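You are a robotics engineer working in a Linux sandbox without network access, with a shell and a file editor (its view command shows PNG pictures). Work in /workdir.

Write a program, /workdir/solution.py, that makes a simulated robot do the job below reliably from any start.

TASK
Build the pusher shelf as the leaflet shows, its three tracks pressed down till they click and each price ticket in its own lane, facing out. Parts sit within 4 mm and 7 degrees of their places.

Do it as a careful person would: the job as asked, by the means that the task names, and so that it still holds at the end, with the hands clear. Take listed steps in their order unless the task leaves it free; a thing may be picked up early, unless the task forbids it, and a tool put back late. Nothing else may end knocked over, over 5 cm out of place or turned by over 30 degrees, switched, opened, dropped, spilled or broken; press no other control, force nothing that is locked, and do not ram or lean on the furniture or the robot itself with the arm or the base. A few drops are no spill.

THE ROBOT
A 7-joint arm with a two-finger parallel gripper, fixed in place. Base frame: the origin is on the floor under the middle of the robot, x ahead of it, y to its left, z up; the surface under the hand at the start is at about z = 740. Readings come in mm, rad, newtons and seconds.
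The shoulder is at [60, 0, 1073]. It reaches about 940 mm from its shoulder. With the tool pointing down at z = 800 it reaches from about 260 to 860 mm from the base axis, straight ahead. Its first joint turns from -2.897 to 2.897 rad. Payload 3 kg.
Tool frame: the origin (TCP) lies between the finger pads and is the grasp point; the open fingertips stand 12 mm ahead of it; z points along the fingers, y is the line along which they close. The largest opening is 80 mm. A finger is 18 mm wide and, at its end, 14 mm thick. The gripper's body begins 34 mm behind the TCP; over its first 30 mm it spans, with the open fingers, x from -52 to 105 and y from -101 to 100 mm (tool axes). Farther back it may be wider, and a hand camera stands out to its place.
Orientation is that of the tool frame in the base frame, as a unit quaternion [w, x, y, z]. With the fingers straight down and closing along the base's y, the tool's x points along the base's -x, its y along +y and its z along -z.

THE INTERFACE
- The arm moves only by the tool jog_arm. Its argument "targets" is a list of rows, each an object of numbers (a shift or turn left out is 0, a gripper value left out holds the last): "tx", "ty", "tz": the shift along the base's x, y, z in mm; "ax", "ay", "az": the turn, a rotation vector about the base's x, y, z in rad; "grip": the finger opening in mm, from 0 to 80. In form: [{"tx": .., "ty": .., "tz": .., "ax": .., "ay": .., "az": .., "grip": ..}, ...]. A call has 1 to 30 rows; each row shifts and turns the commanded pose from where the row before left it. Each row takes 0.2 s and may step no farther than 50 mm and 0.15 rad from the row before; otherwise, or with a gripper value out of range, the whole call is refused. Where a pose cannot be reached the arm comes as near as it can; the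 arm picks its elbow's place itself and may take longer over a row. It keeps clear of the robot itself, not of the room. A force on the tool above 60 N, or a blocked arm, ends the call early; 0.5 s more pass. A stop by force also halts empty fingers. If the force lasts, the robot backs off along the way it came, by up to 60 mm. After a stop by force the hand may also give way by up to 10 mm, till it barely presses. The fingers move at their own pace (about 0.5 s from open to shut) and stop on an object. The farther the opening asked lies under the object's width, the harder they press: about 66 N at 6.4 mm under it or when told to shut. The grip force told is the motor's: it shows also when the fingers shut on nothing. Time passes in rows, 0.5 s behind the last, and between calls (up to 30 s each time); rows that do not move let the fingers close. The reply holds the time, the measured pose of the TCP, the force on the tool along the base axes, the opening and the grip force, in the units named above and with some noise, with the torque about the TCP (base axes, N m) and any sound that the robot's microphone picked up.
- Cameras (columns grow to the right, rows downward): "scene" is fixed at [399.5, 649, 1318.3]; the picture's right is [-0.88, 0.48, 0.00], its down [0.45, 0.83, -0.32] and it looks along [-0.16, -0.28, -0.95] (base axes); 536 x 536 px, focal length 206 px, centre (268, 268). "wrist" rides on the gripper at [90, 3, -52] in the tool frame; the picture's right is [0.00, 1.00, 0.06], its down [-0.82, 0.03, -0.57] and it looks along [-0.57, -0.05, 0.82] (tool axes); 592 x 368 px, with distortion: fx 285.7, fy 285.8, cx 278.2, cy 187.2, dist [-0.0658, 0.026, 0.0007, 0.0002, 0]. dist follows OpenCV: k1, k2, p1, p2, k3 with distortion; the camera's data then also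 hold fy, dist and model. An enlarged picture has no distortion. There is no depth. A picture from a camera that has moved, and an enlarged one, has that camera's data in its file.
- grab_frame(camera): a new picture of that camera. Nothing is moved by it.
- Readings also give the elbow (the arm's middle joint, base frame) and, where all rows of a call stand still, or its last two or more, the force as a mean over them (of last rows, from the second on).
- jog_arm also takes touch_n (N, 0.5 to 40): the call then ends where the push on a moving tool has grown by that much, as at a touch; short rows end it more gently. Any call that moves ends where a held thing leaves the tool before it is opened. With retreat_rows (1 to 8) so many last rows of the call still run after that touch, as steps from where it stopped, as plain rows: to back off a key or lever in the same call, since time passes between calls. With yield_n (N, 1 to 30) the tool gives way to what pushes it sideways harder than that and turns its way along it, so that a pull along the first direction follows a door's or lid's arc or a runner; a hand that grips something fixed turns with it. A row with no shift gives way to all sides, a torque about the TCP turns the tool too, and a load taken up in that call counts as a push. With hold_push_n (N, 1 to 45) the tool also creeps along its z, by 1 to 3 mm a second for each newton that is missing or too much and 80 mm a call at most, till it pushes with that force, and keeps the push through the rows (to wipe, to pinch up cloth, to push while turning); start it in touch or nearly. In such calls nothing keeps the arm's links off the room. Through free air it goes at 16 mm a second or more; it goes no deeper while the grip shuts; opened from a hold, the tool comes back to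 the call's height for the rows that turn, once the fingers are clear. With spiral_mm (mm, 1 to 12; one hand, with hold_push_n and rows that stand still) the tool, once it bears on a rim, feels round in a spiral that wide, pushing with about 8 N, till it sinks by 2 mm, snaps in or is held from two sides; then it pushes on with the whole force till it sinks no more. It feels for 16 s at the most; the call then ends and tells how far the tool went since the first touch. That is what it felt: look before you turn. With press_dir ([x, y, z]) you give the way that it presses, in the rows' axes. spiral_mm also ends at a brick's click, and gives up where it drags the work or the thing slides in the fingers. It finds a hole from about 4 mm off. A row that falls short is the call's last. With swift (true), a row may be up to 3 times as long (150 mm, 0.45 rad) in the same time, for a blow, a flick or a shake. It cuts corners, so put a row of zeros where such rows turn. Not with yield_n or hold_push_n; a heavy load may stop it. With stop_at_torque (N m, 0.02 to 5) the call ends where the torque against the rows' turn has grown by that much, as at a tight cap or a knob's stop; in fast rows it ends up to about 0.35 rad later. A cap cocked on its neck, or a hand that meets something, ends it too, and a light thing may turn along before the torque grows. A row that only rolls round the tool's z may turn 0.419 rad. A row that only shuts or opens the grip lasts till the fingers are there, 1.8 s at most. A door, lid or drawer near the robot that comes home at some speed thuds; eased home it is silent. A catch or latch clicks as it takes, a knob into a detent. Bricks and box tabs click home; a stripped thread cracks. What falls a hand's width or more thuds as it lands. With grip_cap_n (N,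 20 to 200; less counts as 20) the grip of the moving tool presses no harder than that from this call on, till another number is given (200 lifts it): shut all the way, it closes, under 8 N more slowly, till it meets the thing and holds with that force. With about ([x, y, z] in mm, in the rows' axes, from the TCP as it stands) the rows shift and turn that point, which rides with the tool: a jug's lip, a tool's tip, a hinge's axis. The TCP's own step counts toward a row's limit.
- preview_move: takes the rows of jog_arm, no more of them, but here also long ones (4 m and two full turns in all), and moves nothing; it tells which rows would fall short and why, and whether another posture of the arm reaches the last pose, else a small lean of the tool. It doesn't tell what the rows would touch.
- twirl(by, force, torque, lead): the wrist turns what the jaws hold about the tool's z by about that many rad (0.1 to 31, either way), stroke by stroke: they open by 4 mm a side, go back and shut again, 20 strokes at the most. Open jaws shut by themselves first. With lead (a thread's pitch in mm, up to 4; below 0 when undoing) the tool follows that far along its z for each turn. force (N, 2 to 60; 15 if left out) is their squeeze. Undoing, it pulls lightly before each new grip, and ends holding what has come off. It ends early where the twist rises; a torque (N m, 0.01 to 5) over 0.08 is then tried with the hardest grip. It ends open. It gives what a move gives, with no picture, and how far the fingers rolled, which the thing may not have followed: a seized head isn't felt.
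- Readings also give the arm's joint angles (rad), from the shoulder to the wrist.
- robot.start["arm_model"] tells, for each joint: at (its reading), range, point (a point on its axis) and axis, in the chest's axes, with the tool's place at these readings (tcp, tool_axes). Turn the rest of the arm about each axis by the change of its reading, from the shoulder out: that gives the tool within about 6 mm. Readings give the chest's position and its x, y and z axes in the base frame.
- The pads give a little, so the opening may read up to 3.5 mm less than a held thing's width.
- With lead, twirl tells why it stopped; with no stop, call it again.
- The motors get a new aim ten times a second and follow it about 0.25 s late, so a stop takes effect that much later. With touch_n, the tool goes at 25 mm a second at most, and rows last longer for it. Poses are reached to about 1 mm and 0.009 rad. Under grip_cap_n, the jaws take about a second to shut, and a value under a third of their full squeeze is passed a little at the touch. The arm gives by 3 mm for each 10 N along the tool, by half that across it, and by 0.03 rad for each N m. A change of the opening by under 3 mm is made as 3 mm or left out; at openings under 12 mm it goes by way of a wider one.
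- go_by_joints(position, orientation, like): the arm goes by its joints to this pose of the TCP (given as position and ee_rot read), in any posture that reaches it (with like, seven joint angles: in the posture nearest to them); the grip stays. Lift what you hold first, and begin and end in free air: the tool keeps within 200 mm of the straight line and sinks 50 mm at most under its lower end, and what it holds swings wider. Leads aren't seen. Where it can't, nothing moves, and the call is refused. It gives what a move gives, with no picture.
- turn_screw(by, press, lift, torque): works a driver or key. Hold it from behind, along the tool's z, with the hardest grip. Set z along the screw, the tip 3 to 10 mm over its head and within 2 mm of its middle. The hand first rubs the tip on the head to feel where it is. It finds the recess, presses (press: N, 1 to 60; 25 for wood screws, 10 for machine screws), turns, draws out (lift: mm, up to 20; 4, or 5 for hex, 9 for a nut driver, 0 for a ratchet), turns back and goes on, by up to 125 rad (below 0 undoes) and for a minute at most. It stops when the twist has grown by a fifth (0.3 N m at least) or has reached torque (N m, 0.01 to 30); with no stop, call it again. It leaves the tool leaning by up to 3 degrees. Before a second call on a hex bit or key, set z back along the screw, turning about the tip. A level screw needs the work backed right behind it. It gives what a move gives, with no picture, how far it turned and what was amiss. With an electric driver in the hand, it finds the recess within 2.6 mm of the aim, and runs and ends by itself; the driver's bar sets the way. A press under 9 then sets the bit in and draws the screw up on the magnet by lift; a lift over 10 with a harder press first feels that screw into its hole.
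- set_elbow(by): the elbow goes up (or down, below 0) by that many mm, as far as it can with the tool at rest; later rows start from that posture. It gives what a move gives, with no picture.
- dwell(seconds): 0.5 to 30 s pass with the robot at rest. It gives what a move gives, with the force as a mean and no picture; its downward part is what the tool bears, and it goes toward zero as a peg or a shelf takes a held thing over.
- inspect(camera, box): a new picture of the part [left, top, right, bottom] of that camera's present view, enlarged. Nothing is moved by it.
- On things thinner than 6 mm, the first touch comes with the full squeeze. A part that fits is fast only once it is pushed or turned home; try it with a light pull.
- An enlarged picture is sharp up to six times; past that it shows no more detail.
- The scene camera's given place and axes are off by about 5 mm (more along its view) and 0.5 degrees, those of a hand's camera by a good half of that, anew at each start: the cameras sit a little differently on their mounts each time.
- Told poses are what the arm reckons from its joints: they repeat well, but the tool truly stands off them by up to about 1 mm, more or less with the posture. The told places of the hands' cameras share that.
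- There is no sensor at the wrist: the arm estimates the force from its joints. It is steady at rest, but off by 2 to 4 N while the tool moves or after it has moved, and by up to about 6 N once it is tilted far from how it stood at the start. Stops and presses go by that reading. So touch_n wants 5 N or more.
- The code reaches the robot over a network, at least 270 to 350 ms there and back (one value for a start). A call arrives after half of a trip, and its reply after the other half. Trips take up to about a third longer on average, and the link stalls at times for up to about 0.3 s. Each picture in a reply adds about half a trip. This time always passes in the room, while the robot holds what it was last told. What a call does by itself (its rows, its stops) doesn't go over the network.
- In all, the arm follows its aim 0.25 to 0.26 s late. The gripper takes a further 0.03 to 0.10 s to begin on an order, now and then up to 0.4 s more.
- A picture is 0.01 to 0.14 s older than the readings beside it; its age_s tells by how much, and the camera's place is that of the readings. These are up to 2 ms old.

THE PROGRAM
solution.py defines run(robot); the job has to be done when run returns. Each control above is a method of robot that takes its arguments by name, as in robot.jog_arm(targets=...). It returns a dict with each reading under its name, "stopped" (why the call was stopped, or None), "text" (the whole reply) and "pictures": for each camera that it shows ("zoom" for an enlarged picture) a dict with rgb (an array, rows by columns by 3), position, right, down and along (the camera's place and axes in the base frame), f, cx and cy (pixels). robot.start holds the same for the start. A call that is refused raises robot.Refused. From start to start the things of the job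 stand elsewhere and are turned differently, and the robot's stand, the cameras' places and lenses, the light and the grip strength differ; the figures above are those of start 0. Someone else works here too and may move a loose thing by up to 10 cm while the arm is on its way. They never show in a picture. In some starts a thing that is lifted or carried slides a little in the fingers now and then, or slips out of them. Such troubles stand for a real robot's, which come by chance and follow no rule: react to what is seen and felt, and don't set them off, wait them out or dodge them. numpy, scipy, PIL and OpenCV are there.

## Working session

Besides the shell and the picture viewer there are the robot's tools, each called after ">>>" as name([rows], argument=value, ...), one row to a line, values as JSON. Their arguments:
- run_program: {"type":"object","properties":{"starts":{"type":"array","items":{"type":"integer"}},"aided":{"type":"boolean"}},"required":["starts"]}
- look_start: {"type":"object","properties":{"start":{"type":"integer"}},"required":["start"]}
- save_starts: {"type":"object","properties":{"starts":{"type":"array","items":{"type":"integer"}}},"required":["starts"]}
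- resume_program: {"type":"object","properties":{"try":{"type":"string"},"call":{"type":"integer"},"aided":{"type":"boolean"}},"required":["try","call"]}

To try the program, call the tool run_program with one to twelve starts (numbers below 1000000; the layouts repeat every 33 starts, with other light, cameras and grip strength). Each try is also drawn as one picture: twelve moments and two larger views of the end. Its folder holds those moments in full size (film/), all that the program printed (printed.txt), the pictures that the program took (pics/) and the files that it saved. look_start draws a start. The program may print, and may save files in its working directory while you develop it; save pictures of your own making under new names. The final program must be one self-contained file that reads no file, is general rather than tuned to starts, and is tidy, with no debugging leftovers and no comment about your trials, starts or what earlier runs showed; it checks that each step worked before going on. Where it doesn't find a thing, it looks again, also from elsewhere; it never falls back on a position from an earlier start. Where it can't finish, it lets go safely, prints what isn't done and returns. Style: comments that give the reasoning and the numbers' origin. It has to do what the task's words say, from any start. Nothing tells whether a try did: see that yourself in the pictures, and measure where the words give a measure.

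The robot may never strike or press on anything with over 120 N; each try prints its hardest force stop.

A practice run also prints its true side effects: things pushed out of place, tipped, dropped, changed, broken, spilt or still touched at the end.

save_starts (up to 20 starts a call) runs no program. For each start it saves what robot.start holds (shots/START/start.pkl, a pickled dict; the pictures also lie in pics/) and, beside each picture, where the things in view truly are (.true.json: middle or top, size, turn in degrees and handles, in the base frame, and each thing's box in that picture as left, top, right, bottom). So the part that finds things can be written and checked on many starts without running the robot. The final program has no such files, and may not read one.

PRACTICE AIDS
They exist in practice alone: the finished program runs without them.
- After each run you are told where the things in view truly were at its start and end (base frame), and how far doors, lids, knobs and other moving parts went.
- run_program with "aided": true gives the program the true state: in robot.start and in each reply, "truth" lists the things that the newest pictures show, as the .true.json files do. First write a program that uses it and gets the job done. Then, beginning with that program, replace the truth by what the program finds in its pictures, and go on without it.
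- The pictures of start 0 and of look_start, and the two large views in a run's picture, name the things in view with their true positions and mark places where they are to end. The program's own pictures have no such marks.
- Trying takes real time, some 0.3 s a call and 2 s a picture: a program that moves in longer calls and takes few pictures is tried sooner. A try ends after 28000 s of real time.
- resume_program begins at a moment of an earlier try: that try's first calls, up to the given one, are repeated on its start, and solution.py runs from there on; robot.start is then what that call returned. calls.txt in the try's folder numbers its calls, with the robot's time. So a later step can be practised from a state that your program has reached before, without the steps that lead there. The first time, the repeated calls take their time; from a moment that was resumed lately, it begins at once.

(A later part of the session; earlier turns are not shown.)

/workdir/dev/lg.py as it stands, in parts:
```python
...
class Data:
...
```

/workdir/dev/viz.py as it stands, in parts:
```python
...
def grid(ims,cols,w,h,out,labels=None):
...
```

```bash
cd /workdir && cat src/d2_search.py src/e_arm.py src/f_plan.py
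```

```text
# ----------------------------------------------------------------------------
# Searching for a thing that may be anywhere, in any pose
# ----------------------------------------------------------------------------

class Remainder:
    """What is left of a view once the things already known are accounted for.

    Its maps tell how much an edge at a pixel speaks for a new thing: nothing where
    a known thing explains it, little where edges are so dense that one lies there
    by chance, and less than nothing where there is none.
    """

    def __init__(self, view, known, printed):
        self.view = view
        depth = np.full(view.rgb.shape[:2], np.inf, np.float32)
        explained = np.zeros(view.edge_maps.shape, np.uint8)
        for body in [*view.screens, *printed]:
            explained[:, self._cover(depth, *body)] = 1
        for body in known:
            self._cover(depth, *body)
        self.depth = cv2.dilate(depth, np.ones((3, 3))) + 4
        for shape, T in known + [(shape.bare, T) for shape, T in known if shape.marked]:
            ends = visible_edges(shape, T, view.eye)[0][:, :2]
            for a, b in view.project(ends[self._locate(carry(inv(view.pose), ends.mean(1)))[1]]):
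                for k in direction_of(b - a) + np.arange(-1, 2):
                    cv2.line(explained[k % DIRECTIONS], *np.rint([4 * a, 4 * b]).astype(int).tolist(), 1, 3, shift=2)
        self.coarse, self.fine = (np.array([self._worth(edges, size) for edges in view.edge_maps]) * (1 - 0.8 * explained)
                                  .astype(np.float32) for size in (7, 3))
        ends = view.segments
        columns, rows = np.clip(np.rint(np.linspace(ends[:, 0], ends[:, 1], 9)), 0, view.size - 1).astype(int).T
        self.segments = ends[explained[direction_of(ends[:, 1] - ends[:, 0])[:, None], rows, columns].mean(1) < 0.7]

    def _cover(self, depth, shape, T):
        """Enter a body into the depth picture, and return the pixels that it covers."""
        view, covered = self.view, np.zeros(depth.shape, bool)
        for solid, planes in zip(shape.solids, shape.planes):
            outline = np.rint(view.project(carry(T, solid))).astype(np.int32)
            if abs(outline).max() < 9000:
                rows, columns = np.nonzero(cv2.fillConvexPoly(np.zeros(depth.shape, np.uint8), cv2.convexHull(outline), 1))
                heights = planes[:, :3] @ carry(inv(T), view.eye) + planes[:, 3]
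                closing = -view.rays(np.c_[columns, rows] + 0.0) @ T[:3, :3] @ planes[:, :3].T
                hits = (np.maximum(heights, 0) / np.maximum(closing, 1e-6)).max(1)
                depth[rows, columns] = np.minimum(depth[rows, columns], hits)
                covered[rows, columns] = True
        return covered

    @staticmethod
    def _worth(edges, size):
        near = cv2.dilate(edges, cv2.getStructuringElement(cv2.MORPH_ELLIPSE, (size, size)))
        return near - 0.3 - 0.5 * cv2.blur(near, (21, 21))

    def _locate(self, local):
        """For points in the camera's frame: the flat index of their pixel, and whether they show."""
        view, z = self.view, local[..., 2]
        zoom = view.f / np.maximum(z, 1)
        column, row = ((local[..., k] * zoom + float(view.centre[k] + 0.5)).astype(np.int32) for k in (0, 1))
        inside = (z > 1) & (column > 1) & (row > 1) & (column < view.size[0] - 2) & (row < view.size[1] - 2)
        index = (row * int(view.size[0]) + column) * inside
        return index, inside & (z < self.depth.take(index))

    def edges_at(self, local, along, maps):
        """The worth of edges at these points and directions (camera's frame), and which of them show."""
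        index, shown = self._locate(local)
        direction = direction_of(along[..., :2] * local[..., 2:] - local[..., :2] * along[..., 2:])
        return maps.take(index + direction * self.depth.size) * shown, shown

    def evidence(self, edges, poses, fine):
        """For each pose, the summed worth of a shape's edge pieces, and how many of them show."""
        M = (inv(self.view.pose) @ poses).astype(np.float32)
        turns, origins = M[:, :3, :3].transpose(0, 2, 1), M[:, None, :3, 3]
        a, b, n1, n2 = edges.astype(np.float32).transpose(1, 0, 2)
        eyes = -(origins @ M[:, :3, :3])[:, 0]
        face1, face2 = (eyes @ n.T > np.sum(a * n, 1) for n in (n1, n2))
        weight = ((face1 != face2) + np.float32(0.5) * (face1 & face2 & (np.sum(n1 * n2, 1) < 0.5))) * np.minimum(norm(b - a) / 8, 1)
        worth, shown = self.edges_at((a + b) / 2 @ turns + origins, (b - a) @ turns, self.fine if fine else self.coarse)
        return np.sum(worth * weight, 1), np.sum(shown * weight, 1)

    def paint(self, points, colours, poses):
        """For each pose, how many of the points have one of the colours, and how many show."""
        M = (inv(self.view.pose) @ poses).astype(np.float32)
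        index, shown = self._locate(points.astype(np.float32) @ M[:, :3, :3].transpose(0, 2, 1) + M[:, None, :3, 3])
        return np.sum(shown & (self.view.colours.take(index) & colours > 0), 1), shown.sum(1)


class Search:
    """Finds things in a set of views.

    Straight edges that nothing known explains are located in space; a shape is
    laid along them with each of its own edges; the poses that the pictures bear
    out best are fitted.
    """

    def __init__(self, views, bench, but=None):
        self.views, self.bench, self.but = views, bench, but
        self.known = bench.bodies(but)
        self.remainders = [Remainder(view, self.known, bench.fixtures["leaflet"]) for view in views]

    def support(self, lines):
        """How well lines in space agree with all views."""
        total = 0
        for remainder in self.remainders:
            ends = carry(inv(remainder.view.pose), lines).astype(np.float32)
            points = np.linspace(ends[..., 0, :], ends[..., 1, :], 9)[1:-1]
            total = total + remainder.edges_at(points, ends[..., 1, :] - ends[..., 0, :], remainder.fine)[0].mean(0)
        return total

    def best_lines(self, lines, count):
        """The best supported of the lines, without doubles."""
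        merit = self.support(lines) * np.sqrt(norm(lines[:, 1] - lines[:, 0]))
        lines, kept = lines[np.argsort(-merit)[:np.sum(merit > 0)]], []
        while len(lines) and len(kept) < count:
            kept.append(lines[0])
            along, ends = lines[0, 1] - lines[0, 0], lines - lines[0].mean(0)
            lines = lines[(norm(np.cross(ends, unit(along))).max(1) > 2.5) | (abs(ends @ unit(along)).max(1) > norm(along) / 2 + 10)]
        return np.reshape(kept, (-1, 2, 3))

    def level_lines(self, heights):
        """Lines in space, taking the views' segments to be level at one of the heights."""
        lines = []
        for remainder, height in itertools.product(self.remainders, heights):
            eye, rays = remainder.view.eye, remainder.view.rays(remainder.segments)
            rays = rays[rays[..., 2].max(1) < -0.1]
            lines.append(eye + rays * (height - eye[2]) / rays[..., 2:])
        return np.vstack(lines)

    def free_lines(self):
        """Lines in space, from all pairs of segments that can be the same edge in two views."""
        lines = [np.zeros((0, 2, 3))]
        for one, other in itertools.combinations(self.remainders, 2):
            a, b = one.view.rays(one.segments), other.view.rays(other.segments)
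            base = other.view.eye - one.view.eye
            planes_a, planes_b = unit(np.cross(a[:, 0], a[:, 1])), unit(np.cross(b[:, 0], b[:, 1]))
            # Planes that cross at under 8 degrees tell too little about the depth.
            i, j = np.nonzero(abs(planes_a @ planes_b.T) < 0.99)
            with np.errstate(divide="ignore", invalid="ignore"):
                p = a[i] * (planes_b[j] @ base)[:, None, None] / (a[i] @ planes_b[j, :, None])
                q = base - b[j] * (planes_a[i] @ base)[:, None, None] / (b[j] @ planes_a[i, :, None])
                along, length = unit(p[:, 1] - p[:, 0]), norm(p[:, 1] - p[:, 0])
                span = ((q - p[:, :1]) @ along[..., None])[..., 0]
                shared = np.clip(span, 0, length[:, None])
                alike = np.ptp(shared, axis=1) > 0.35 * np.maximum(length, np.ptp(span, axis=1))
                lines.append((one.view.eye + p[:, :1] + shared[..., None] * along[:, None])[alike])
        lines = np.vstack(lines)
        heights = lines[..., 2] - self.bench.table
        return lines[(heights.min(1) > -3) & (heights.max(1) < 150)]

    def painted(self, kind, scale, poses):
        """Which poses have the thing's colours in most of the places that show."""
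        right = np.ones(len(poses), bool)
        for points, colours in PAINTS[kind]:
            hits, shown = np.sum([r.paint(scale * points, colours, poses[right]) for r in self.remainders], 0)
            right[right] = hits > 0.55 * shown
        return right

    def evidence(self, edges, poses, fine=False):
        chunks = np.array_split(poses, len(poses) * len(edges) // 100000 + 1)
        return np.hstack([np.sum([r.evidence(edges, chunk, fine) for r in self.remainders], 0) for chunk in chunks])

    def fits(self, kind, shape, poses, spread, count):
        """Fit the most promising of the poses. Gives the plausible results, best first."""
        poses = poses[self.painted(kind, shape.scale, poses)]
        for edges, kept in ((shape.edges[::3], 4000), (shape.edges, 1000)):
            poses = poses[np.argsort(-self.evidence(edges, poses)[0])[:kept]]
        results = []
        for _ in range(count):
            if len(poses):
                result = fit(shape, poses[0], self.views, spread, self.known)
                (result.evidence,), (shown,) = self.evidence(shape.edges, result.pose[None], fine=True)
                result.clearness = result.evidence / max(shown, 10)
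                if self.painted(kind, shape.scale, result.pose[None]) and self.bench.room((shape.bare, result.pose), self.but, 0) > -3.5:
                    results.append(result)
                poses = poses[norm(np.c_[shape.corners[::3], np.ones(len(shape.corners[::3]))] @ (poses - poses[0]).transpose(0, 2, 1)).max(1) > 12]
        return sorted(results, key=lambda result: -result.evidence)


def frames_along(origins, directions, up):
    """Frames with x along the directions and z as near to `up` as can be."""
    x = unit(directions)
    y = unit(np.cross(up, x))
    frames = np.tile(np.eye(4), (len(x), 1, 1))
    frames[:, :3] = np.stack([x, y, np.cross(x, y), origins], 2)
    return frames


def poses_along(shape, lines, rolls):
    """All poses that lay a long edge of the shape on one of the lines, rolled about it by any of the angles."""
    lines = np.vstack([lines, lines[:, ::-1]])
    frames, lengths = frames_along(lines[:, 0], lines[:, 1] - lines[:, 0], Z), norm(lines[:, 1] - lines[:, 0])
    rolled = np.array([turn(X, roll) for roll in rolls])
    poses = [np.zeros((0, 4, 4), np.float32)]
    for a, b, _, _ in (edge for solid in shape.solids for edge in hull_edges(solid)):
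        edge = norm(b - a)
        back = inv(frames_along([a], [b - a], Z if abs(b - a)[2] < 0.9 * edge else X)[0])
        for frame, length in zip(frames, lengths):
            # A line may be only a piece of the edge: it can lie anywhere along it.
            if edge > 30 and max(0.25 * edge, 18) < length < edge + 14:
                slides = [shift(-slide) @ back for slide in np.linspace(0, edge - length, int(abs(edge - length) / 7) + 2)]
                poses.append(((frame @ rolled)[:, None] @ slides).reshape(-1, 4, 4).astype(np.float32))
    return np.vstack(poses)


# ----------------------------------------------------------------------------
# The arm
# ----------------------------------------------------------------------------

DOWN = pose(axes=np.diag([-1.0, 1.0, -1.0]))    # fingers down, camera towards the robot


class Trouble(Exception):
    """A step didn't go as planned."""


class Kinematics:
    """Tells beforehand which poses the arm reaches, and in which posture."""

    def __init__(self, start):
        model = start["arm_model"]
        chest = pose(start["chest position"], np.transpose(start["chest axes"]))
        self.zero = np.array(model["at"])
        self.points = carry(chest, model["point"])
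        self.axes = unit(np.array(model["axis"]) @ chest[:3, :3].T)
        self.tool = tool_pose(start)
        self.skew = np.array([np.cross(np.eye(3), axis) for axis in self.axes])
        self.low, self.high = np.transpose(model["range"]) + [[0.1], [-0.1]]
        # The elbow is straight at 0.47 rad; 0.8 keeps 10 mm of reach in hand.
        self.low[3] = 0.8

    def forward(self, joints):
        """The tool's pose, and each joint's point and axis."""
        a = (joints - self.zero)[:, None, None]
        turns = np.eye(3) + np.sin(a) * self.skew + (1 - np.cos(a)) * self.skew @ self.skew
        R, t, points, axes = np.eye(3), np.zeros(3), [], []
        for point, axis, step in zip(self.points, self.axes, turns):
            points.append(R @ point + t)
            axes.append(R @ axis)
            R = R @ step
            t = points[-1] - R @ point
        return pose(t, R) @ self.tool, np.array(points), np.array(axes)

    def solve(self, T, seed=None):
        """Joint angles for a tool pose with the elbow up, or None."""
        if seed is None:
            bearing = np.radians(heading(T[:3, 3] - 200 * T[:3, 2] - self.points[0]))
            middle = (self.low[6] + self.high[6]) / 2
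            roll = bearing - np.radians(heading(np.cross(T[:3, 1], Z) - T[:3, 0]))
            seed = [bearing, 0.3, 0, 1.9, 0, 1.0, middle + (roll - middle + np.pi) % (2 * np.pi) - np.pi]
        joints = np.clip(seed, self.low, self.high)
        weights = np.repeat([1 / 300, 1], 3)
        last = np.inf
        for count in range(40):
            tool, points, axes = self.forward(joints)
            error = weights * twist_between(tool, T)
            if norm(error) < 0.001:
                return joints
            if count > 6 and norm(error) > 0.97 * last:
                return None
            last = norm(error)
            jacobian = (weights * np.c_[np.cross(axes, tool[:3, 3] - points), axes]).T
            # The shoulder's twist is used sparingly, a joint at its limit not at all.
            ease = np.array([1, 1, 0.2, 1, 1, 1, 1])
            for _ in range(2):
                step = ease * (jacobian.T @ np.linalg.solve(jacobian * ease @ jacobian.T + 0.001 * np.eye(6), error))
                ease[((joints <= self.low) & (step < 0)) | ((joints >= self.high) & (step > 0))] = 0
            joints = np.clip(joints + step / max(1, 2 * abs(step).max()), self.low, self.high)
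        return None


def tool_pose(reply):
    return pose(reply["position"], Rotation.from_quat(np.roll(reply["ee_rot"], -1)).as_matrix())


@functools.lru_cache(None)
def fingers(opening):
    """The two fingers in the tool frame: a pad 18 mm square, and a shank that steps outward."""
    inner = opening / 2
    solids = [box(9, (inner, inner + 14), (-6, 12)),
              np.vstack([box(9, (inner + 8, inner + 14), (-6, -5.9)), box(10.5, (inner + 11, inner + 26), (-34, -22))])]
    return Shape(solids + [s * (1, -1, 1) for s in solids])


def hand_shape(lens):
    """The hand behind the fingers: body, the black box on its back, wrist, camera and its stalk."""
    camera = carry(lens, box(15, 15, (-30, -3)))
    return Shape([np.vstack([box(20, 101, (-40, -34)), box(32, 104, (-130, -92))]),
                  box((-53, -28), 17, (-82, -45)), box(45, (-90, 45), (-160, -108)), camera,
                  np.vstack([box((28, 32), 6, (-100, -88)), camera.mean(0) + box(2, 6, 6)])])


class Arm:
    """The robot's controls, and its latest readings."""

    def __init__(self, robot):
        self.robot = robot
        self.note(robot.start)
        self.kinematics = Kinematics(robot.start)
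        self.shoulder = self.kinematics.points[0]
        self.cameras = robot.start["pictures"]
        self.mounts = {"wrist": np.eye(4), "scene": np.eye(4)}
        self.lens = inv(self.tool) @ View(self.cameras["wrist"], "wrist", self.mounts).told
        self.hand = hand_shape(self.lens)
        self.first_view = View(self.cameras["scene"], "scene", self.mounts)

    def note(self, reply):
        self.reply = reply
        self.tool = tool_pose(reply)
        self.joints = np.array(reply["joint angles"])
        self.opening = reply["gripper_width"]
        self.force = np.array(reply["ft_force"])

    def swing(self, T, joints):
        """Go by the joints."""
        quaternion = np.roll(Rotation.from_matrix(T[:3, :3]).as_quat(), 1)
        self.note(self.robot.go_by_joints(position=T[:3, 3].tolist(), orientation=quaternion.tolist(), like=joints.tolist()))

    def glide(self, T, step=30.0, **options):
        """Go straight, by `step` mm a row. Tells whether nothing stopped the tool."""
        twist = twist_between(self.tool, T)
        count = int(max(norm(twist[:3]) / step, norm(twist[3:]) / 0.1)) + 1
        row = dict(zip(("tx", "ty", "tz", "ax", "ay", "az"), (twist / count).tolist()))
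        for done in range(0, count, 30):
            self.note(self.robot.jog_arm(targets=[row] * min(30, count - done), **options))
            if self.reply["stopped"]:
                return False
        return True

    def grip(self, opening):
        self.note(self.robot.jog_arm(targets=[{"grip": float(np.clip(opening, 0, 80))}]))

    def picture(self, camera="wrist", points=None):
        """A new picture, enlarged on the points if there are any."""
        data = self.cameras[camera]
        size = np.array(data["rgb"].shape[1::-1])
        middle, half = size / 2, size / 2
        if points is not None:
            local = carry(inv(self.tool @ self.lens if camera == "wrist" else self.first_view.pose), points)
            pixels = np.clip((data["cx"], data["cy"]) + data["f"] * local[:, :2] / np.maximum(local[:, 2:], 1), 0, size)
            half = half * np.clip(((np.ptp(pixels, axis=0) + 16) / size).max(), 1 / 6, 1)
            middle = np.clip((pixels.min(0) + pixels.max(0)) / 2, half, size - half)
        reply = self.robot.inspect(camera=camera, box=np.r_[middle - half, middle + half].round().astype(int).tolist())
        return View(reply["pictures"]["zoom"], camera, self.mounts, [(fingers(round(self.opening)), self.tool)])

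    def viewpoint(self, target, distance, yaw, tilt):
        """The tool pose from which the camera sees the target clear of the fingers."""
        T = turn(Z, yaw) @ turn(Y, tilt) @ DOWN
        # The fingertips lie 52 degrees off the tool's z as the camera sees them.
        sight = turn(Y, -28)[:3, 2]
        return pose(target - carry(T, self.lens[:3, 3] + distance * sight)) @ T


# ----------------------------------------------------------------------------
# Grasps, and planning how a part gets to its place
# ----------------------------------------------------------------------------

class Grasp:
    """A tool pose in a part's frame, the width held there, and how much it is disliked."""

    def __init__(self, pad, pointing, closing, width, cost):
        # The middle of the pads lies 3 mm ahead of the TCP.
        self.pose = pose(pad - 3 * pointing, np.column_stack([np.cross(closing, pointing), closing, pointing]))
        self.width, self.cost = width, cost


def grasps_for(kind, scale):
    """All ways to hold a part.

    The tool may lean about the line along which it closes without tilting the
    part. That extends its reach, and turns a part that lies on its side upright.
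    """
    grasps = []

    def add(on_face, pointing, closing, width, leans, depth, cost=0.0):
        """Come in through a face of the part, till the pads' foremost corner is `depth` past it."""
        for lean, side in itertools.product(leans, (1, -1)):
            corner = 9 * (abs(np.cos(np.radians(lean))) + abs(np.sin(np.radians(lean))))
            pad = scale * np.array(on_face, float) + (depth - corner) * pointing
            grasps.append(Grasp(pad, turn(closing, lean)[:3, :3] @ pointing, side * closing, scale * width, cost))

    leans = (0, 12, -12, 24, -24, 36, -36, 48, -48)
    top = SOLIDS[kind][0][:, 2].max()
    if kind == "track":
        for y in (0, 20, -20, 40, -40, -60, -85):
            # Between the rails the fingertips can reach below the bar, over a rail they can't.
            add((0, y, top), -Z, X, 28, leans, scale * top + 4, abs(y) / 50)
            add((0, y, top), -Z, X, 28, leans, scale * top - 2, abs(y) / 50 + 1)
        add((0, SOCKET_Y, SOCKET_TOP), -Z, X, 27.6, leans, 19, 1.5)
        # Only the socket can be held along the track, as it takes to roll the track over.
        socket_depth = scale * (SOCKET_TOP - BAR_TOP) - 1.5
        add((0, SOCKET_Y, SOCKET_TOP), -Z, Y, 21.6, (0, 10, -10, 20, -20, 30, -30, 35, -35, 40, -40, 45, -45, 50, -50, 55, -55,
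                                                     70, -70, 90, -90), socket_depth, 2)
        for side in (1, -1):
            for y in (0, 20, -20, 42, -45):
                add((14 * side, y, top / 2), -side * X, Z, top, leans, 19, abs(y) / 50)
                add((14 * side, y, top / 2), -side * X, Z, top, leans, 13, abs(y) / 50 + 1)
            add((14 * side, -75, (top - TAB) / 2), -side * X, Z, top + TAB, leans, 21, 2)
            add((14 * side, 73, (SOCKET_TOP - TAB) / 2), -side * X, Z, SOCKET_TOP + TAB, leans, 21, 2)
    elif kind == "divider":
        # Its top slopes by 0.21; its weight acts 10 mm ahead of its middle.
        for y in (-10, -35, 15, -60, 40):
            add((0, y, top - 0.21 * (y + 60)), -Z, X, 4, leans[:7], 21, abs(y + 10) / 40)
    else:
        width, thickness, _ = np.ptp(SOLIDS[kind][0], axis=0)
        # Held by its narrow sides, under the rounded corners, a plate faces the hand's camera.
        add((0, 0, top), -Z, X, width, leans, {"paddle": 28, "stop": 25, "ticket": 20}[kind])
        add((0, 0, top), -Z, Y, thickness, leans[:5], 16, 3)
    return grasps


class Part:
    def __init__(self, kind, shape, T, colour=None):
        self.kind, self.shape, self.pose, self.colour = kind, shape, T, colour
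        self.place = None   # its place in the pan's frame, once it has been seen to sit there

    @property
    def body(self):
        return self.shape, self.pose

    @property
    def centre(self):
        return carry(self.pose, self.shape.centre)

    def __str__(self):
        return f"{self.colour} {self.kind}" if self.kind == "ticket" else self.kind


class Bench:
    """What is known to stand on the table."""

    def __init__(self, pan, scale):
        self.pan, self.scale = pan, scale
        self.table = pan[2, 3] - scale * PAN_HEIGHT
        self.pan_shape = pan_shape(scale)
        self.shapes = {kind: Shape(solids, scale) for kind, solids in SOLIDS.items()}
        self.parts = []
        self.fixtures = {"leaflet": [], "rack": [], "holder": []}

    def loose(self, but=None):
        return [part.body for part in self.parts if part is not but]

    def bodies(self, but=None):
        return [(self.pan_shape, self.pan), *itertools.chain(*self.fixtures.values()), *self.loose(but)]

    def room(self, body, but=None, enough=30.0):
        """How far a body is from the table and from all that stands on it."""
        enough = min(enough, carry(body[1], body[0].corners)[:, 2].min() - self.table)
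        for other in self.bodies(but):
            if enough > -4:
                enough = gap(body, other, enough)
        return enough


class Planner:
    PLAY = 3.0      # the least that the fingers stand off a part, each side

    def __init__(self, arm, bench):
        self.arm, self.bench = arm, bench
        self.grasps = {kind: grasps_for(kind, bench.scale) for kind in PLACES}

    def arm_room(self, joints, but=None):
        """How far the wrist and forearm, taken as balls of 55 mm, are from everything."""
        tool, points, axes = self.arm.kinematics.forward(joints)
        elbow, wrist = points[3], points[5]
        balls = np.array([carry(tool, -207 * Z), wrist + 60 * axes[5], wrist - 60 * axes[5], *np.linspace(wrist, elbow, 6)])
        rooms = [shape.distance(carry(inv(T), balls)).min() for shape, T in self.bench.bodies(but)]
        return min(*rooms, balls[:, 2].min() - self.bench.table) - 55

    def strain(self, part, T, grasp):
        """What it costs to have the hand round the part at pose T; infinite where it can't be.

        Nothing on the table overhangs, so where the hand has room it can also
        come straight down and go straight up.
        """
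        tool = T @ grasp.pose
        joints = self.arm.kinematics.solve(tool)
        if joints is None or gap((self.arm.hand, tool), (part.shape, T), 3) < 2:
            return np.inf
        finger_room = self.bench.room((fingers(round(grasp.width + 2 * self.PLAY)), tool), part, 5)
        if finger_room < 1:
            return np.inf
        hand_room = self.bench.room((self.arm.hand, tool), part, 12)
        if hand_room < 2.5 or self.arm_room(joints, part) < 8:
            return np.inf
        if self.arm.kinematics.solve(shift(z=70) @ tool, joints) is None:
            return np.inf
        slack = min((joints - self.arm.kinematics.low).min(), (self.arm.kinematics.high - joints).min())
        return (5 - finger_room) / 4 + (12 - hand_room) / 5 + 8 * max(0, 0.25 - slack)

    def best_carry(self, part, starts, ends, shunned=()):
        """The cheapest (cost, grasp, start, end) over lists of (pose, cost so far), or None."""
        options = []
        for grasp in self.grasps[part.kind]:
            tilts = [[angle((T @ grasp.pose)[:3, 2], -Z) for T, _ in poses] for poses in (starts, ends)]
            for (i, a), (j, b) in itertools.product(*map(enumerate, tilts)):
                if max(a, b) < 62:
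                    cost = grasp.cost + 3 * shunned.count(grasp) + (a / 30) ** 2 + (b / 30) ** 2
                    options.append((cost + starts[i][1] + ends[j][1], grasp, i, j))
        at_start = functools.cache(lambda i, grasp: self.strain(part, starts[i][0], grasp))
        at_end = functools.cache(lambda j, grasp: self.strain(part, ends[j][0], grasp))
        best = (np.inf,)
        for cost, grasp, i, j in sorted(options, key=lambda option: option[0]):
            if cost < best[0] and cost + at_start(i, grasp) < best[0]:
                total = cost + at_start(i, grasp) + at_end(j, grasp)
                best = min(best, (total, grasp, i, j), key=lambda option: option[0])
        return best if best[0] < np.inf else None

    def rests(self, part, goals):
        """Poses in which a part can be put down to take it anew, as (pose, cost)."""
        if part.kind != "track":
            return [(goal @ turn(Z, 180), 0) for goal, _ in goals]
        # A track lies on both rails, on the flats between their slots: on a side, or on its pegs.
        scale, poses = self.bench.scale, []
        lies = [shift(z=14 * scale) @ turn(Y, roll) @ shift(z=-scale * BAR_TOP / 2) for roll in (90, -90)]
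        for x, yaw, lie in itertools.product((-107, -61, -23, 23, 61, 107), (0, 180), [*lies, shift(z=scale * TAB)]):
            T = self.bench.pan @ shift(scale * x, scale * MIDWAY) @ turn(Z, yaw) @ lie
            if self.bench.room((part.shape, shift(z=6) @ T), part) > 5:
                poses.append((T, yaw / 360))
        return poses

    def next_carry(self, part, goals, shunned):
        """(cost, grasp, pose, number of the goal or None) for the part's next move, or None."""
        here = [(part.pose, 0)]
        direct = self.best_carry(part, here, goals, shunned)
        if direct:
            return direct[0], direct[1], goals[direct[3]][0], direct[3]
        onward = [(T, self.best_carry(part, [(T, cost)], goals)) for T, cost in self.rests(part, goals)]
        rests = [(T, way[0]) for T, way in onward if way]
        first = self.best_carry(part, here, rests, shunned)
        return first and (first[0], first[1], rests[first[3]][0], None)
```

```bash
cd /workdir && cat dev/exp2.py dev/t_find.py dev/lg.py dev/rec.py dev/viz.py dev/replay.py; rm dev/data*.pkl
```

```text
np.set_printoptions(precision=2,suppress=True,linewidth=190)
def tw(A,B): return twist_between(np.eye(4),inv(A)@B)*[1,1,1,57.3,57.3,57.3]
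def look(arm, target, distance, yaw, tilt, points=None):
    out = unit((target - arm.shoulder) * (1, 1, 0))
    for lean in (0, 8, 16, 24, 32, 40):
        T = turn(np.cross(out, Z), lean, target) @ arm.viewpoint(target, distance, heading(out) + yaw, tilt)
        q = arm.kinematics.solve(T)
        if q is not None:
            try: arm.swing(T, q)
            except arm.robot.Refused as e: continue
            return arm.picture('wrist', points)
def truth_parts(truth,bench):
    parts=[]
    for t in truth:
        kind=t['name'].split()[-1]; sh=bench.shapes[kind]
        T=pose(t['centre'])@turn(Z,t['yaw'])@turn(Y,-t['tilt'])@pose(-sh.centre)
        parts.append(Part(kind,sh,T,{'chuck':'red','round':'blue','lean':'green'}.get(t['name'].split()[0])))
    return parts
def run(robot):
    arm = Arm(robot)
    _, pan, scale = guess_pan(arm.first_view, 765)
    c = pan[:3, 3]; corners = carry(pan, box(170, 170, (0, 0)))
    views = [look(arm, c, d, yaw, tilt, corners) for d, yaw, tilt in ((470, 0, 20), (280, -90, 0), (260, 0, 10), (300, 90, 15))]
    _, pan, scale = guess_pan(views[0], 765)
    pan, scale = calibrate(views, pan, scale, arm.mounts); print(scale*210)
    bench=Bench(pan,scale); bench.parts=truth_parts(robot.start['truth'],bench); pl=Planner(arm,bench)
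    d0=bench.parts[0]; bench.fixtures=[(bench.shapes['rack'],d0.pose)]+[(bench.shapes['holder'],p.pose) for p in bench.parts if p.kind in('paddle','stop','ticket')]
    H=bench.table+260
    def at(T,z): return shift(z=z-T[2,3])@T
    def travel(T):
        if arm.tool[2,3]<H-30: arm.glide(at(arm.tool,H))
        arm.swing(at(T,H),arm.kinematics.solve(at(T,H)))
    def now(part):
        c=[p for p in truth_parts(robot.last['truth'],bench) if p.kind==part.kind and p.colour==part.colour]
        return min(c,key=lambda p:norm(p.centre-part.centre)) if c else None
    class Lost(Exception): pass
    def chk(w,n):
        if arm.opening<w-3.5 or 'left the tool' in (arm.reply['stopped'] or ''): raise Lost(n)
    notes=[]; ev=[]
    for kind in PLACES:
        free=list(range(len(PLACES[kind])))
        for part in sorted([p for p in bench.parts if p.kind==kind],key=lambda p:p.pose[2,2]):
          try:
            for leg in range(3):
                N=dict(kind=kind,i0=len(robot.log)); notes.append(N)
                r=part.shape.radius
                vs=[look(arm,part.centre,300,y,t,part.centre+box(r,r,10)) for y,t in ((0,0),(80,10))]; vs=[v for v in vs if v]
                t=now(part)
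                if t and norm(t.centre-part.centre)>12:
                    ev.append(f'{part} moved {t.centre-part.centre} at {len(robot.log)}'); part.pose=t.pose
                    vs=[look(arm,part.centre,300,y,t,part.centre+box(r,r,10)) for y,t in ((0,0),(80,10))]; vs=[v for v in vs if v]
                fs=[fit(part.shape,part.pose@turn(Y,a,part.shape.centre)@turn(Z,b,part.shape.centre),vs,(4,4,2,3,3,3),bench.bodies(part)) for a in ((0,180) if part.pose[2,2]<.5 else (0,)) for b in ((0,180) if part.pose[2,2]<.5 else (0,))]
                f=max(fs,key=lambda f:f.quality); part.pose=f.pose; N.update(pick=f.pose,q=f.quality)
                idx=free if kind!='ticket' else [['red','blue','green'].index(part.colour)]
                plan=pl.next_carry(part,[(bench.pan@pose(scale*np.array(PLACES[kind][i])),0) for i in idx],[])
                if not plan: ev.append(f'no plan {part}'); break
                cost,g,dest,gi=plan; tool=part.pose@g.pose; N.update(g=g.pose,w=g.width,dest=dest,gi=gi)
                travel(tool); arm.grip(max(14,g.width+8)); arm.glide(shift(z=35)@tool); arm.glide(tool,5,touch_n=10); arm.grip(0)
                held=inv(arm.tool)@part.pose; N.update(held=held,i1=len(robot.log)); chk(g.width,'grip'); arm.picture()
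                arm.glide(shift(z=20)@arm.tool,4); chk(g.width,'lift')
                arm.glide(at(arm.tool,H)); chk(g.width,'up')
                travel(dest@inv(held)); chk(g.width,'swing'); aim=dest@inv(held)
                arm.glide(shift(z=50)@aim); chk(g.width,'down'); arm.glide(shift(z=scale*TAB+7)@aim,8); chk(g.width,'down2')
                N.update(i2=len(robot.log)); arm.picture(); arm.picture('scene',carry(dest,part.shape.centre)+box(r,r,r))
                arm.glide(shift(z=scale*TAB+3)@aim); chk(g.width,'down3')
                arm.glide(shift(z=-3)@aim,1.5,touch_n=10); z=[tw(dest,arm.tool@held)[2]]
                if gi is not None:
                    if z[0]>3: arm.glide(shift(z=-5)@aim,1.5,touch_n=18); z.append(tw(dest,arm.tool@held)[2])
                    if z[-1]>5:
                        arm.note(robot.jog_arm(targets=[{}]*5,hold_push_n=15,spiral_mm=5,press_dir=[0,0,-1])); z.append(tw(dest,arm.tool@held)[2]); ev.append(f'{part} spiral {tw(dest,arm.tool@held)[:3]} {arm.reply["stopped"]}')
                print(part,int(g.width),np.array(z)); N.update(i3=len(robot.log),z=z)
                arm.grip(max(14,g.width+7)); arm.glide(shift(z=90)@arm.tool,20)
                N.update(i4=len(robot.log)); arm.picture(); part.pose=dest
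                if gi is not None:
                    free.remove(idx[gi])
                    if kind=='track':
                        T=dest@shift(z=scale*BAR_TOP+12)@DOWN
                        if arm.kinematics.solve(T) is None: T=T@turn(Z,180)
                        travel(T); arm.grip(0); arm.glide(shift(z=15)@T)
                        for n in (6,12,20,30,40):
                            arm.glide(shift(z=-18)@T,1.5,touch_n=n)
                            if 'heard' in arm.reply: break
                        ev.append(f'press {n} {arm.reply.get("heard")}')
                        arm.glide(shift(z=60)@T)
                    break
          except Lost as e:
            ev.append(f'{part} LOST {e} at {len(robot.log)}'); bench.parts.remove(part)
            c=arm.tool[:3,3].copy(); c[2]=bench.table; arm.glide(at(arm.tool,H)); arm.grip(80); N.update(lost=len(robot.log))
            for y,t in ((0,0),(0,35),(80,0),(-80,0)): look(arm,c,380,y,t,c+box(160,160,10))
          except Exception as e: ev.append(f'{part} {e!r}'[:150])
    arm.picture('scene')
    _pickle.dump((notes,arm.mounts,pan,scale),open('notes.pkl','wb'))
    print(' '*1500); print('\n'.join(ev))
from lg import *
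import time
for s in map(int,sys.argv[1:]):
    D=Data(s); B=Bench(D.pan,D.scale); k=D.scale; t0=time.time(); print('==',s)
    def show(n,fs,m): print(n,' '.join('%.0f/%.2f/%.2f'%(f.evidence,f.clearness,f.quality) for f in fs[:m]),'%.0fs'%(time.time()-t0),flush=True)
    def upright(se,sh,hs):
        L=se.level_lines(B.table+np.array(hs)); L=se.best_lines(L[(norm(L[:,1]-L[:,0])>60)&(norm(L-D.pan[:3,3]).max(1)<750)],150)
        P=poses_along(sh,L,[0]); return P[(P[:,2,2]>.999)&(abs(P[:,2,3]-B.table)<1)]
    se=Search(D.leaf+[D.sv[0],D.sv[3]],B); fs=[]
    for sc in (.92,.96,1,1.04,1.08):
        sh=Shape(SOLIDS['leaflet'],sc); r=se.fits('leaflet',sh,upright(se,sh,[2*sc,sh.corners[:,2].max()]),(8,8,1,.1,.1,1.5),2)
        for f in r: f.shape=sh
        fs+=r
    fs.sort(key=lambda f:-f.evidence); show('leaf %s'%[f.shape.scale for f in fs[:3]],fs,3); B.fixtures['leaflet'].append((fs[0].shape,fs[0].pose))
    def take(fs,sh):
        out=[]
        for f in fs:
            if all(gap((sh,f.pose),(sh,g.pose),0)>-1 and norm(carry(f.pose,sh.centre)-carry(g.pose,sh.centre))>20 for g in out): out.append(f)
        return out
    for kind,n in (('rack',1),('holder',3)):
        se=Search(D.sv,B); sh=B.shapes[kind] if kind!='rack' else Shape(SOLIDS['rack']+[SOLIDS['divider'][0]+(x,0,SEAT) for x in SLOTS['divider'][1]],k)
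        fs=take(se.fits(kind,sh,upright(se,B.shapes[kind],np.unique(B.shapes[kind].corners[:,2])),(4,4,.5,.05,.05,1),6*n),sh); show(kind,fs,n+2)
        B.fixtures[kind]=[(B.shapes[kind],f.pose) for f in fs[:n]]
    for kind in ('divider','paddle','ticket','stop','track'):
        se=Search(D.sv,B); sh=B.shapes[kind]; n=len(PLACES[kind])
        P=np.array([T@shift(k*x,0,k*SEAT)@turn(Z,y) for _,T in B.fixtures[SLOTS[kind][0]] for x in SLOTS[kind][1] for y in ((0,180) if kind in('track','divider') else (0,))])
        fs=se.fits(kind,sh,P,(2,2,1,1,.3,3 if SLOTS[kind][0]=='holder' else .5),20)
        if kind=='track':
            L=se.free_lines; L=se.best_lines(L[norm(L[:,1]-L[:,0])>50],60); P=poses_along(sh,L,range(0,360,15))
            low=(P[:,2,:3]@sh.corners.T).min(1)+P[:,2,3]-B.table; P=P[(low>-5)&(low<40)]
            fs=sorted(fs+se.fits(kind,sh,P,(3,3,3,2,2,1.5),20),key=lambda f:-f.evidence)
        fs=take(fs,sh); err=[min(norm(carry(f.pose,sh.centre)-t['centre']) for t in D.truth if kind in t['name']) for f in fs[:n]]
        show(f'{kind} {np.array(err).round(1)}',fs,n+1); B.parts+=[Part(kind,sh,f.pose) for f in fs[:n]]
    grid([overlay(S,v,B.bodies(),2,others=B.bodies()[:0]) for v in D.leaf+[D.sv[1],D.sv[4],D.sv[5]]],2,960,600,f'/tmp/f{s}.png')
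    ims=[]
    for t in D.truth:
        if 'track' in t['name'] and min(norm(p.centre-t['centre']) for p in B.parts)>5:
            c=np.array(t['centre']); d=norm(P[:,:3,:3]@sh.centre+P[:,:3,3]-c); Q=P[d<6]; ok=se.painted('track',k,Q)
            F=se.free_lines; dl=lambda L:(norm(np.cross(c-L[:,0],unit(L[:,1]-L[:,0])))<20)&(norm(L.mean(1)-c)<100)
            print('missed',c,'lines',dl(F).sum(),dl(L).sum(),len(L),'poses',len(Q),ok.sum(),np.sort(se.evidence(sh.edges,Q)[0])[-1:],np.sort(se.evidence(sh.edges,Q[ok])[0])[-1:],'views',[int(v.sees(c[None])[0]) for v in D.sv])
            if ok.any():
                f=fit(sh,Q[ok][np.argmax(se.evidence(sh.edges,Q[ok])[0])],D.sv,(3,3,3,2,2,1.5),se.known); print('   fit',f.quality,se.painted('track',k,f.pose[None]),B.room((sh.bare,f.pose)),norm(carry(f.pose,sh.centre)-c))
import sys,pickle,numpy as np; sys.path.insert(0,'dev')
import core as S
from core import *
from replay import Replay
from viz import *
np.set_printoptions(precision=2,suppress=True,linewidth=190)
def tw(A,B): return twist_between(np.eye(4),inv(A)@B)*[1,1,1,57.3,57.3,57.3]
class Log:
    def __init__(s,d):
        s.R=Replay(d); s.log=s.R.log; s.start=s.R.start
        s.notes,s.mounts,s.pan,s.scale=pickle.load(open(d+'/notes.pkl','rb'))
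    def tool(s,i):
        while isinstance(s.log[i][2],str) or 'position' not in s.log[i][2]: i-=1
        return tool_pose(s.log[i][2]),s.log[i][2]['gripper_width']
    def view(s,i):
        T,w=s.tool(i)
        return View(s.R.get(i)['pictures']['zoom'],s.log[i][1]['camera'],s.mounts,[(fingers(round(w)),T)])
    def pics(s,a=0,b=10**6): return [i for i in s.R.files if a<=i<b]
class Data:
    def __init__(s,n):
        import truths
        D=pickle.load(open(f'dev/raw{n}.pkl','rb')); s.mounts,s.pan,s.scale=D['mounts'],D['pan'],D['scale']; s.truth=truths.load(n)
        for k in ('views','leaf','sv','sc','first'): setattr(s,k,[View(r['pic'],r['camera'],s.mounts,[(fingers(80),r['tool'])] if r['tool'] is not None else []) for r in D[k]])
STARTS=(2,3,7,9,12,15,16,25,26,27,28,29)
def ortho(view,T,scale,xs,ys,k=3):
    x,y=np.meshgrid(np.arange(*xs,1/k),np.arange(ys[1],ys[0],-1/k))
    im=view.colours(carry(T,scale*np.dstack([x,y,0*x])))[:,:,::-1].astype('u1').copy()
    for a in range(int(np.ceil(xs[0]/10))*10,xs[1],10):
        c=int((a-xs[0])*k); cv2.line(im,(c,0),(c,12 if a%50==0 else 5),(0,0,255)); cv2.line(im,(c,len(im)),(c,len(im)-(12 if a%50==0 else 5)),(0,0,255))
        if a%50==0: cv2.putText(im,str(a),(c+2,24),0,.4,(0,0,255))
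    for a in range(int(np.ceil(ys[0]/10))*10,ys[1],10):
        c=int((ys[1]-a)*k); cv2.line(im,(0,c),(12 if a%50==0 else 5,c),(0,0,255))
        if a%50==0: cv2.putText(im,str(a),(14,c+4),0,.4,(0,0,255))
    return im
def tpose(t,scale): return pose(t['centre'])@turn(Z,t['yaw'])@turn(Y,-t['tilt'])@pose(-Shape(SOLIDS[t['name'].split()[-1]],scale).centre)


# ---- development only: records every call for offline replay ----
import pickle as _pickle, time as _time
class _Rec:
    def __init__(s, robot):
        s._r = robot; s.start = robot.start; s.Refused = robot.Refused; s.log = []
    def __getattr__(s, name):
        f = getattr(s._r, name)
        def call(**k):
            try: o = f(**k)
            except s._r.Refused as e:
                s.log.append((name, k, str(e))); raise
            c = dict(o); c['pictures'] = {n: {a: b for a, b in p.items() if a != 'rgb'} for n, p in o.get('pictures', {}).items()}
            s.log.append((name, k, c)); s.last = o
            return o
        return call
_run = run
def run(robot):
    global _REC
    r = _REC = _Rec(robot); t = _time.time(); c = _time.process_time()
    try: _run(r)
    finally:
        _pickle.dump((robot.start, r.log), open('log.pkl', 'wb'))
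        print('real %.0f cpu %.0f' % (_time.time() - t, _time.process_time() - c))
import cv2,numpy as np
def overlay(S,view,items,k=2,crop=None,others=()):
    im=cv2.resize(view.rgb[:,:,::-1].astype('u1'),None,fx=k,fy=k,interpolation=cv2.INTER_CUBIC)
    allp=[]
    for it in items:
        shape,T=it[:2]; col=it[2] if len(it)>2 else (0,255,0)
        e,w=S.visible_edges(shape,T,view.eye)
        if not len(e): continue
        ok=view.sees((e[:,0]+e[:,1])/2,others)
        for a,b in zip(view.project(.85*e[ok,0]+.15*e[ok,1]),view.project(.85*e[ok,1]+.15*e[ok,0])):
            if min(a.min(),b.min())<-2000: continue
            cv2.line(im,tuple((((a+.5)*k-.5)*16).astype(int).tolist()),tuple((((b+.5)*k-.5)*16).astype(int).tolist()),col,1,cv2.LINE_AA,4); allp+=[a*k,b*k]
    if crop and allp:
        lo=np.maximum(np.min(allp,0)-crop,0).astype(int); hi=(np.max(allp,0)+crop).astype(int); im=im[lo[1]:hi[1],lo[0]:hi[0]]
    return im[::-1,::-1].copy() if view.camera=='wrist' else im
def grid(ims,cols,w,h,out,labels=None):
    o=[]
    for n,i in enumerate(ims):
        s=min(w/i.shape[1],h/i.shape[0]); i=cv2.resize(i,(max(1,int(i.shape[1]*s)),max(1,int(i.shape[0]*s))),interpolation=cv2.INTER_AREA if s<1 else cv2.INTER_CUBIC)
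        if i.ndim==2: i=np.dstack([i]*3)
        i=np.pad(i,((0,h-i.shape[0]),(0,w-i.shape[1]),(0,0)))
        if labels: cv2.putText(i,str(labels[n]),(3,14),0,.5,(0,0,0),3); cv2.putText(i,str(labels[n]),(3,14),0,.5,(0,255,255),1)
        o.append(i)
    while len(o)%cols: o.append(o[0]*0)
    cv2.imwrite(out,np.vstack([np.hstack(o[i:i+cols]) for i in range(0,len(o),cols)]))
import pickle,glob,cv2,numpy as np,re
class End(BaseException): pass
class Replay:
    class Refused(Exception): pass
    def __init__(s,d,stop=None):
        s.start,s.log=pickle.load(open(d+'/log.pkl','rb')); s.i=0; s.dir=d; s.stop=stop
        fs=sorted((f for f in glob.glob(d+'/pics/*_zoom.png')),key=lambda f:int(f.split('/')[-1].split('_')[0]))
        idx=[i for i,l in enumerate(s.log) if l[0]=='inspect' and not isinstance(l[2],str)]
        s.files=dict(zip(idx,fs[len(fs)-len(idx):]))
    def get(s,i):
        n,k,o=s.log[i]
        if i in s.files:
            o=dict(o); o['pictures']={'zoom':dict(o['pictures']['zoom'],rgb=cv2.imread(s.files[i])[:,:,::-1].copy())}
        return o
    def __getattr__(s,name):
        def call(**k):
            if s.i>=len(s.log) or s.log[s.i][0]!=name or s.i==s.stop: raise End(f'{s.i} {name}')
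            o=s.get(s.i); s.i+=1
            if isinstance(o,str): raise s.Refused(o)
            s.last=o
            return o
        return call
```

View /workdir/start0/pics/000_scene.png

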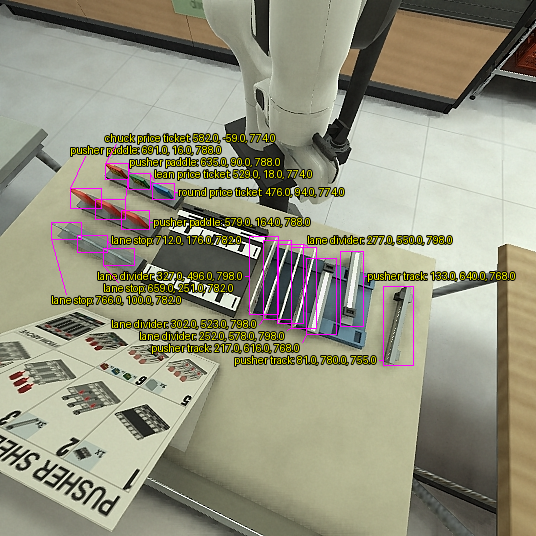

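```bash
cd /workdir && cat dev/collect.py dev/prep.py dev/truths.py; python - <<'E'
import sys; sys.path.insert(0,'dev')
from lg import *
D=Data(12)
print([(len(getattr(D,k)),getattr(D,k)[0].rgb.shape) for k in ('views','leaf','sv','sc','first')])
grid([v.rgb[::-1,::-1,::-1].astype('u1') for v in D.leaf+D.sv],3,640,400,'/tmp/a.png')
E
```

```text
def look(arm, target, distance, yaw, tilt, points=None):
    out = unit((target - arm.shoulder) * (1, 1, 0))
    for lean in (0, 8, 16, 24, 32, 40):
        T = turn(np.cross(out, Z), lean, target) @ arm.viewpoint(target, distance, heading(out) + yaw, tilt)
        q = arm.kinematics.solve(T)
        if q is not None:
            try: arm.swing(T, q)
            except arm.robot.Refused as e:
                print('refused', q.round(2), e); continue
            if arm.reply['stopped'] or abs(arm.joints-q).max()>.15: print(arm.reply['stopped'], q.round(2), arm.joints)
            return arm.picture('wrist', points)
def collect(robot):
    arm = Arm(robot)
    _, pan, scale = guess_pan(arm.first_view, 765)
    c = pan[:3, 3]
    corners = carry(pan, box(170, 170, (0, 0)))
    views = [look(arm, c, 400, yaw, tilt, corners) for yaw, tilt in ((0, 20), (-90, 0), (0, -15), (90, 0), (170, 15))]
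    out = unit((c - arm.shoulder) * (1, 1, 0))
    leaf = look(arm, c + 330 * out + 100 * Z, 480, 0, -30)
    sv = []; sc = []
    for da, dr, yaw, dist in ((-20, 60, 0, 480), (-30, 0, -90, 450), (-42, 20, 0, 480), (22, 60, 0, 480), (28, 60, 90, 450), (45, 140, 0, 480), (50, 140, 90, 450)):
        sv.append(look(arm, carry(turn(Z, da, arm.shoulder), c + dr * out), dist, yaw, 15))
        if da in (-42, 50):
            sc.append(arm.picture('scene', carry(turn(Z, -np.sign(da) * 35, arm.shoulder), c + 80 * out) + box(230, 230, (0, 0))))
            views.append(arm.picture('scene', corners))
    return arm, pan, scale, views, leaf, sv, sc
def run(robot): collect(robot)
import sys; sys.path.insert(0,'dev')
from lg import *
import core0,truths
def raw(v): return dict(pic=dict(rgb=v.rgb.astype('u1'),f=v.f,cx=v.centre[0]+.5,cy=v.centre[1]+.5,position=v.told[:3,3],right=v.told[:3,0],down=v.told[:3,1],along=v.told[:3,2]),camera=v.camera,tool=v.screens[0][1] if v.screens else None)
for s in (2,3,7,9,12,15,16,25,26,27,28,29):
    D=pickle.load(open(f'dev/data{s}.pkl','rb'))
    R={k:[raw(v) for v in (D[k] if isinstance(D[k],list) else [D[k]]) if v] for k in ('views','leaf','sv','sc','first')}
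    m={'wrist':np.eye(4),'scene':np.eye(4)}
    mk=lambda r:View(r['pic'],r['camera'],m,[(fingers(80),r['tool'])] if r['tool'] is not None else [])
    pan,scale=calibrate([mk(r) for r in R['views']+[R['sv'][0],R['sv'][3]]],D['pan'],D['scale'],m)
    T=truths.load(s); k=np.mean([t['size'][1]/210 for t in T if 'divider' in t['name']]); f=np.mean([t['foot_top_z'][0] for t in T if 'divider' in t['name']])
    print(s,len(R['views']),len(R['sv']),round(scale/k,4),'dz',round(f+(11.4-20.3+24.4)*k-pan[2,3],1),m['wrist'][:3,3])
    pickle.dump(dict(R,mounts=m,pan=pan,scale=scale),open(f'dev/raw{s}.pkl','wb'))
import json,numpy as np,sys
def load(s):
    T={}
    for c in ['scene','wrist']:
        for t in json.load(open(f'shots/{s}/pics/000_{c}.true.json'))['things']:
            T[(t['name'],tuple(t['centre']))]=t
    return list(T.values())
if __name__=='__main__':
  for s in list(range(37))+[66,67,99]:
    T=load(s)
    sz={}
    for t in T: sz[t['name'].split()[-1][:3]]=tuple(int(x) for x in t['size'])
    print(s,len(T),*sz.values(),'|',*[(tuple(int(x) for x in t['centre']),int(t['yaw']),t['tilt']) for t in T if t['tilt']!=0], 'maxr',int(max(np.hypot(t['centre'][0]-60,t['centre'][1]) for t in T)),'minr',int(min(np.hypot(t['centre'][0]-60,t['centre'][1]) for t in T)), [t['name'] for t in T if t['tilt']!=0 and 'track' not in t['name']])
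[(7, (373, 592, 3)), (1, (373, 592, 3)), (7, (373, 592, 3)), (2, (536, 536, 3)), (1, (536, 536, 3))]
```

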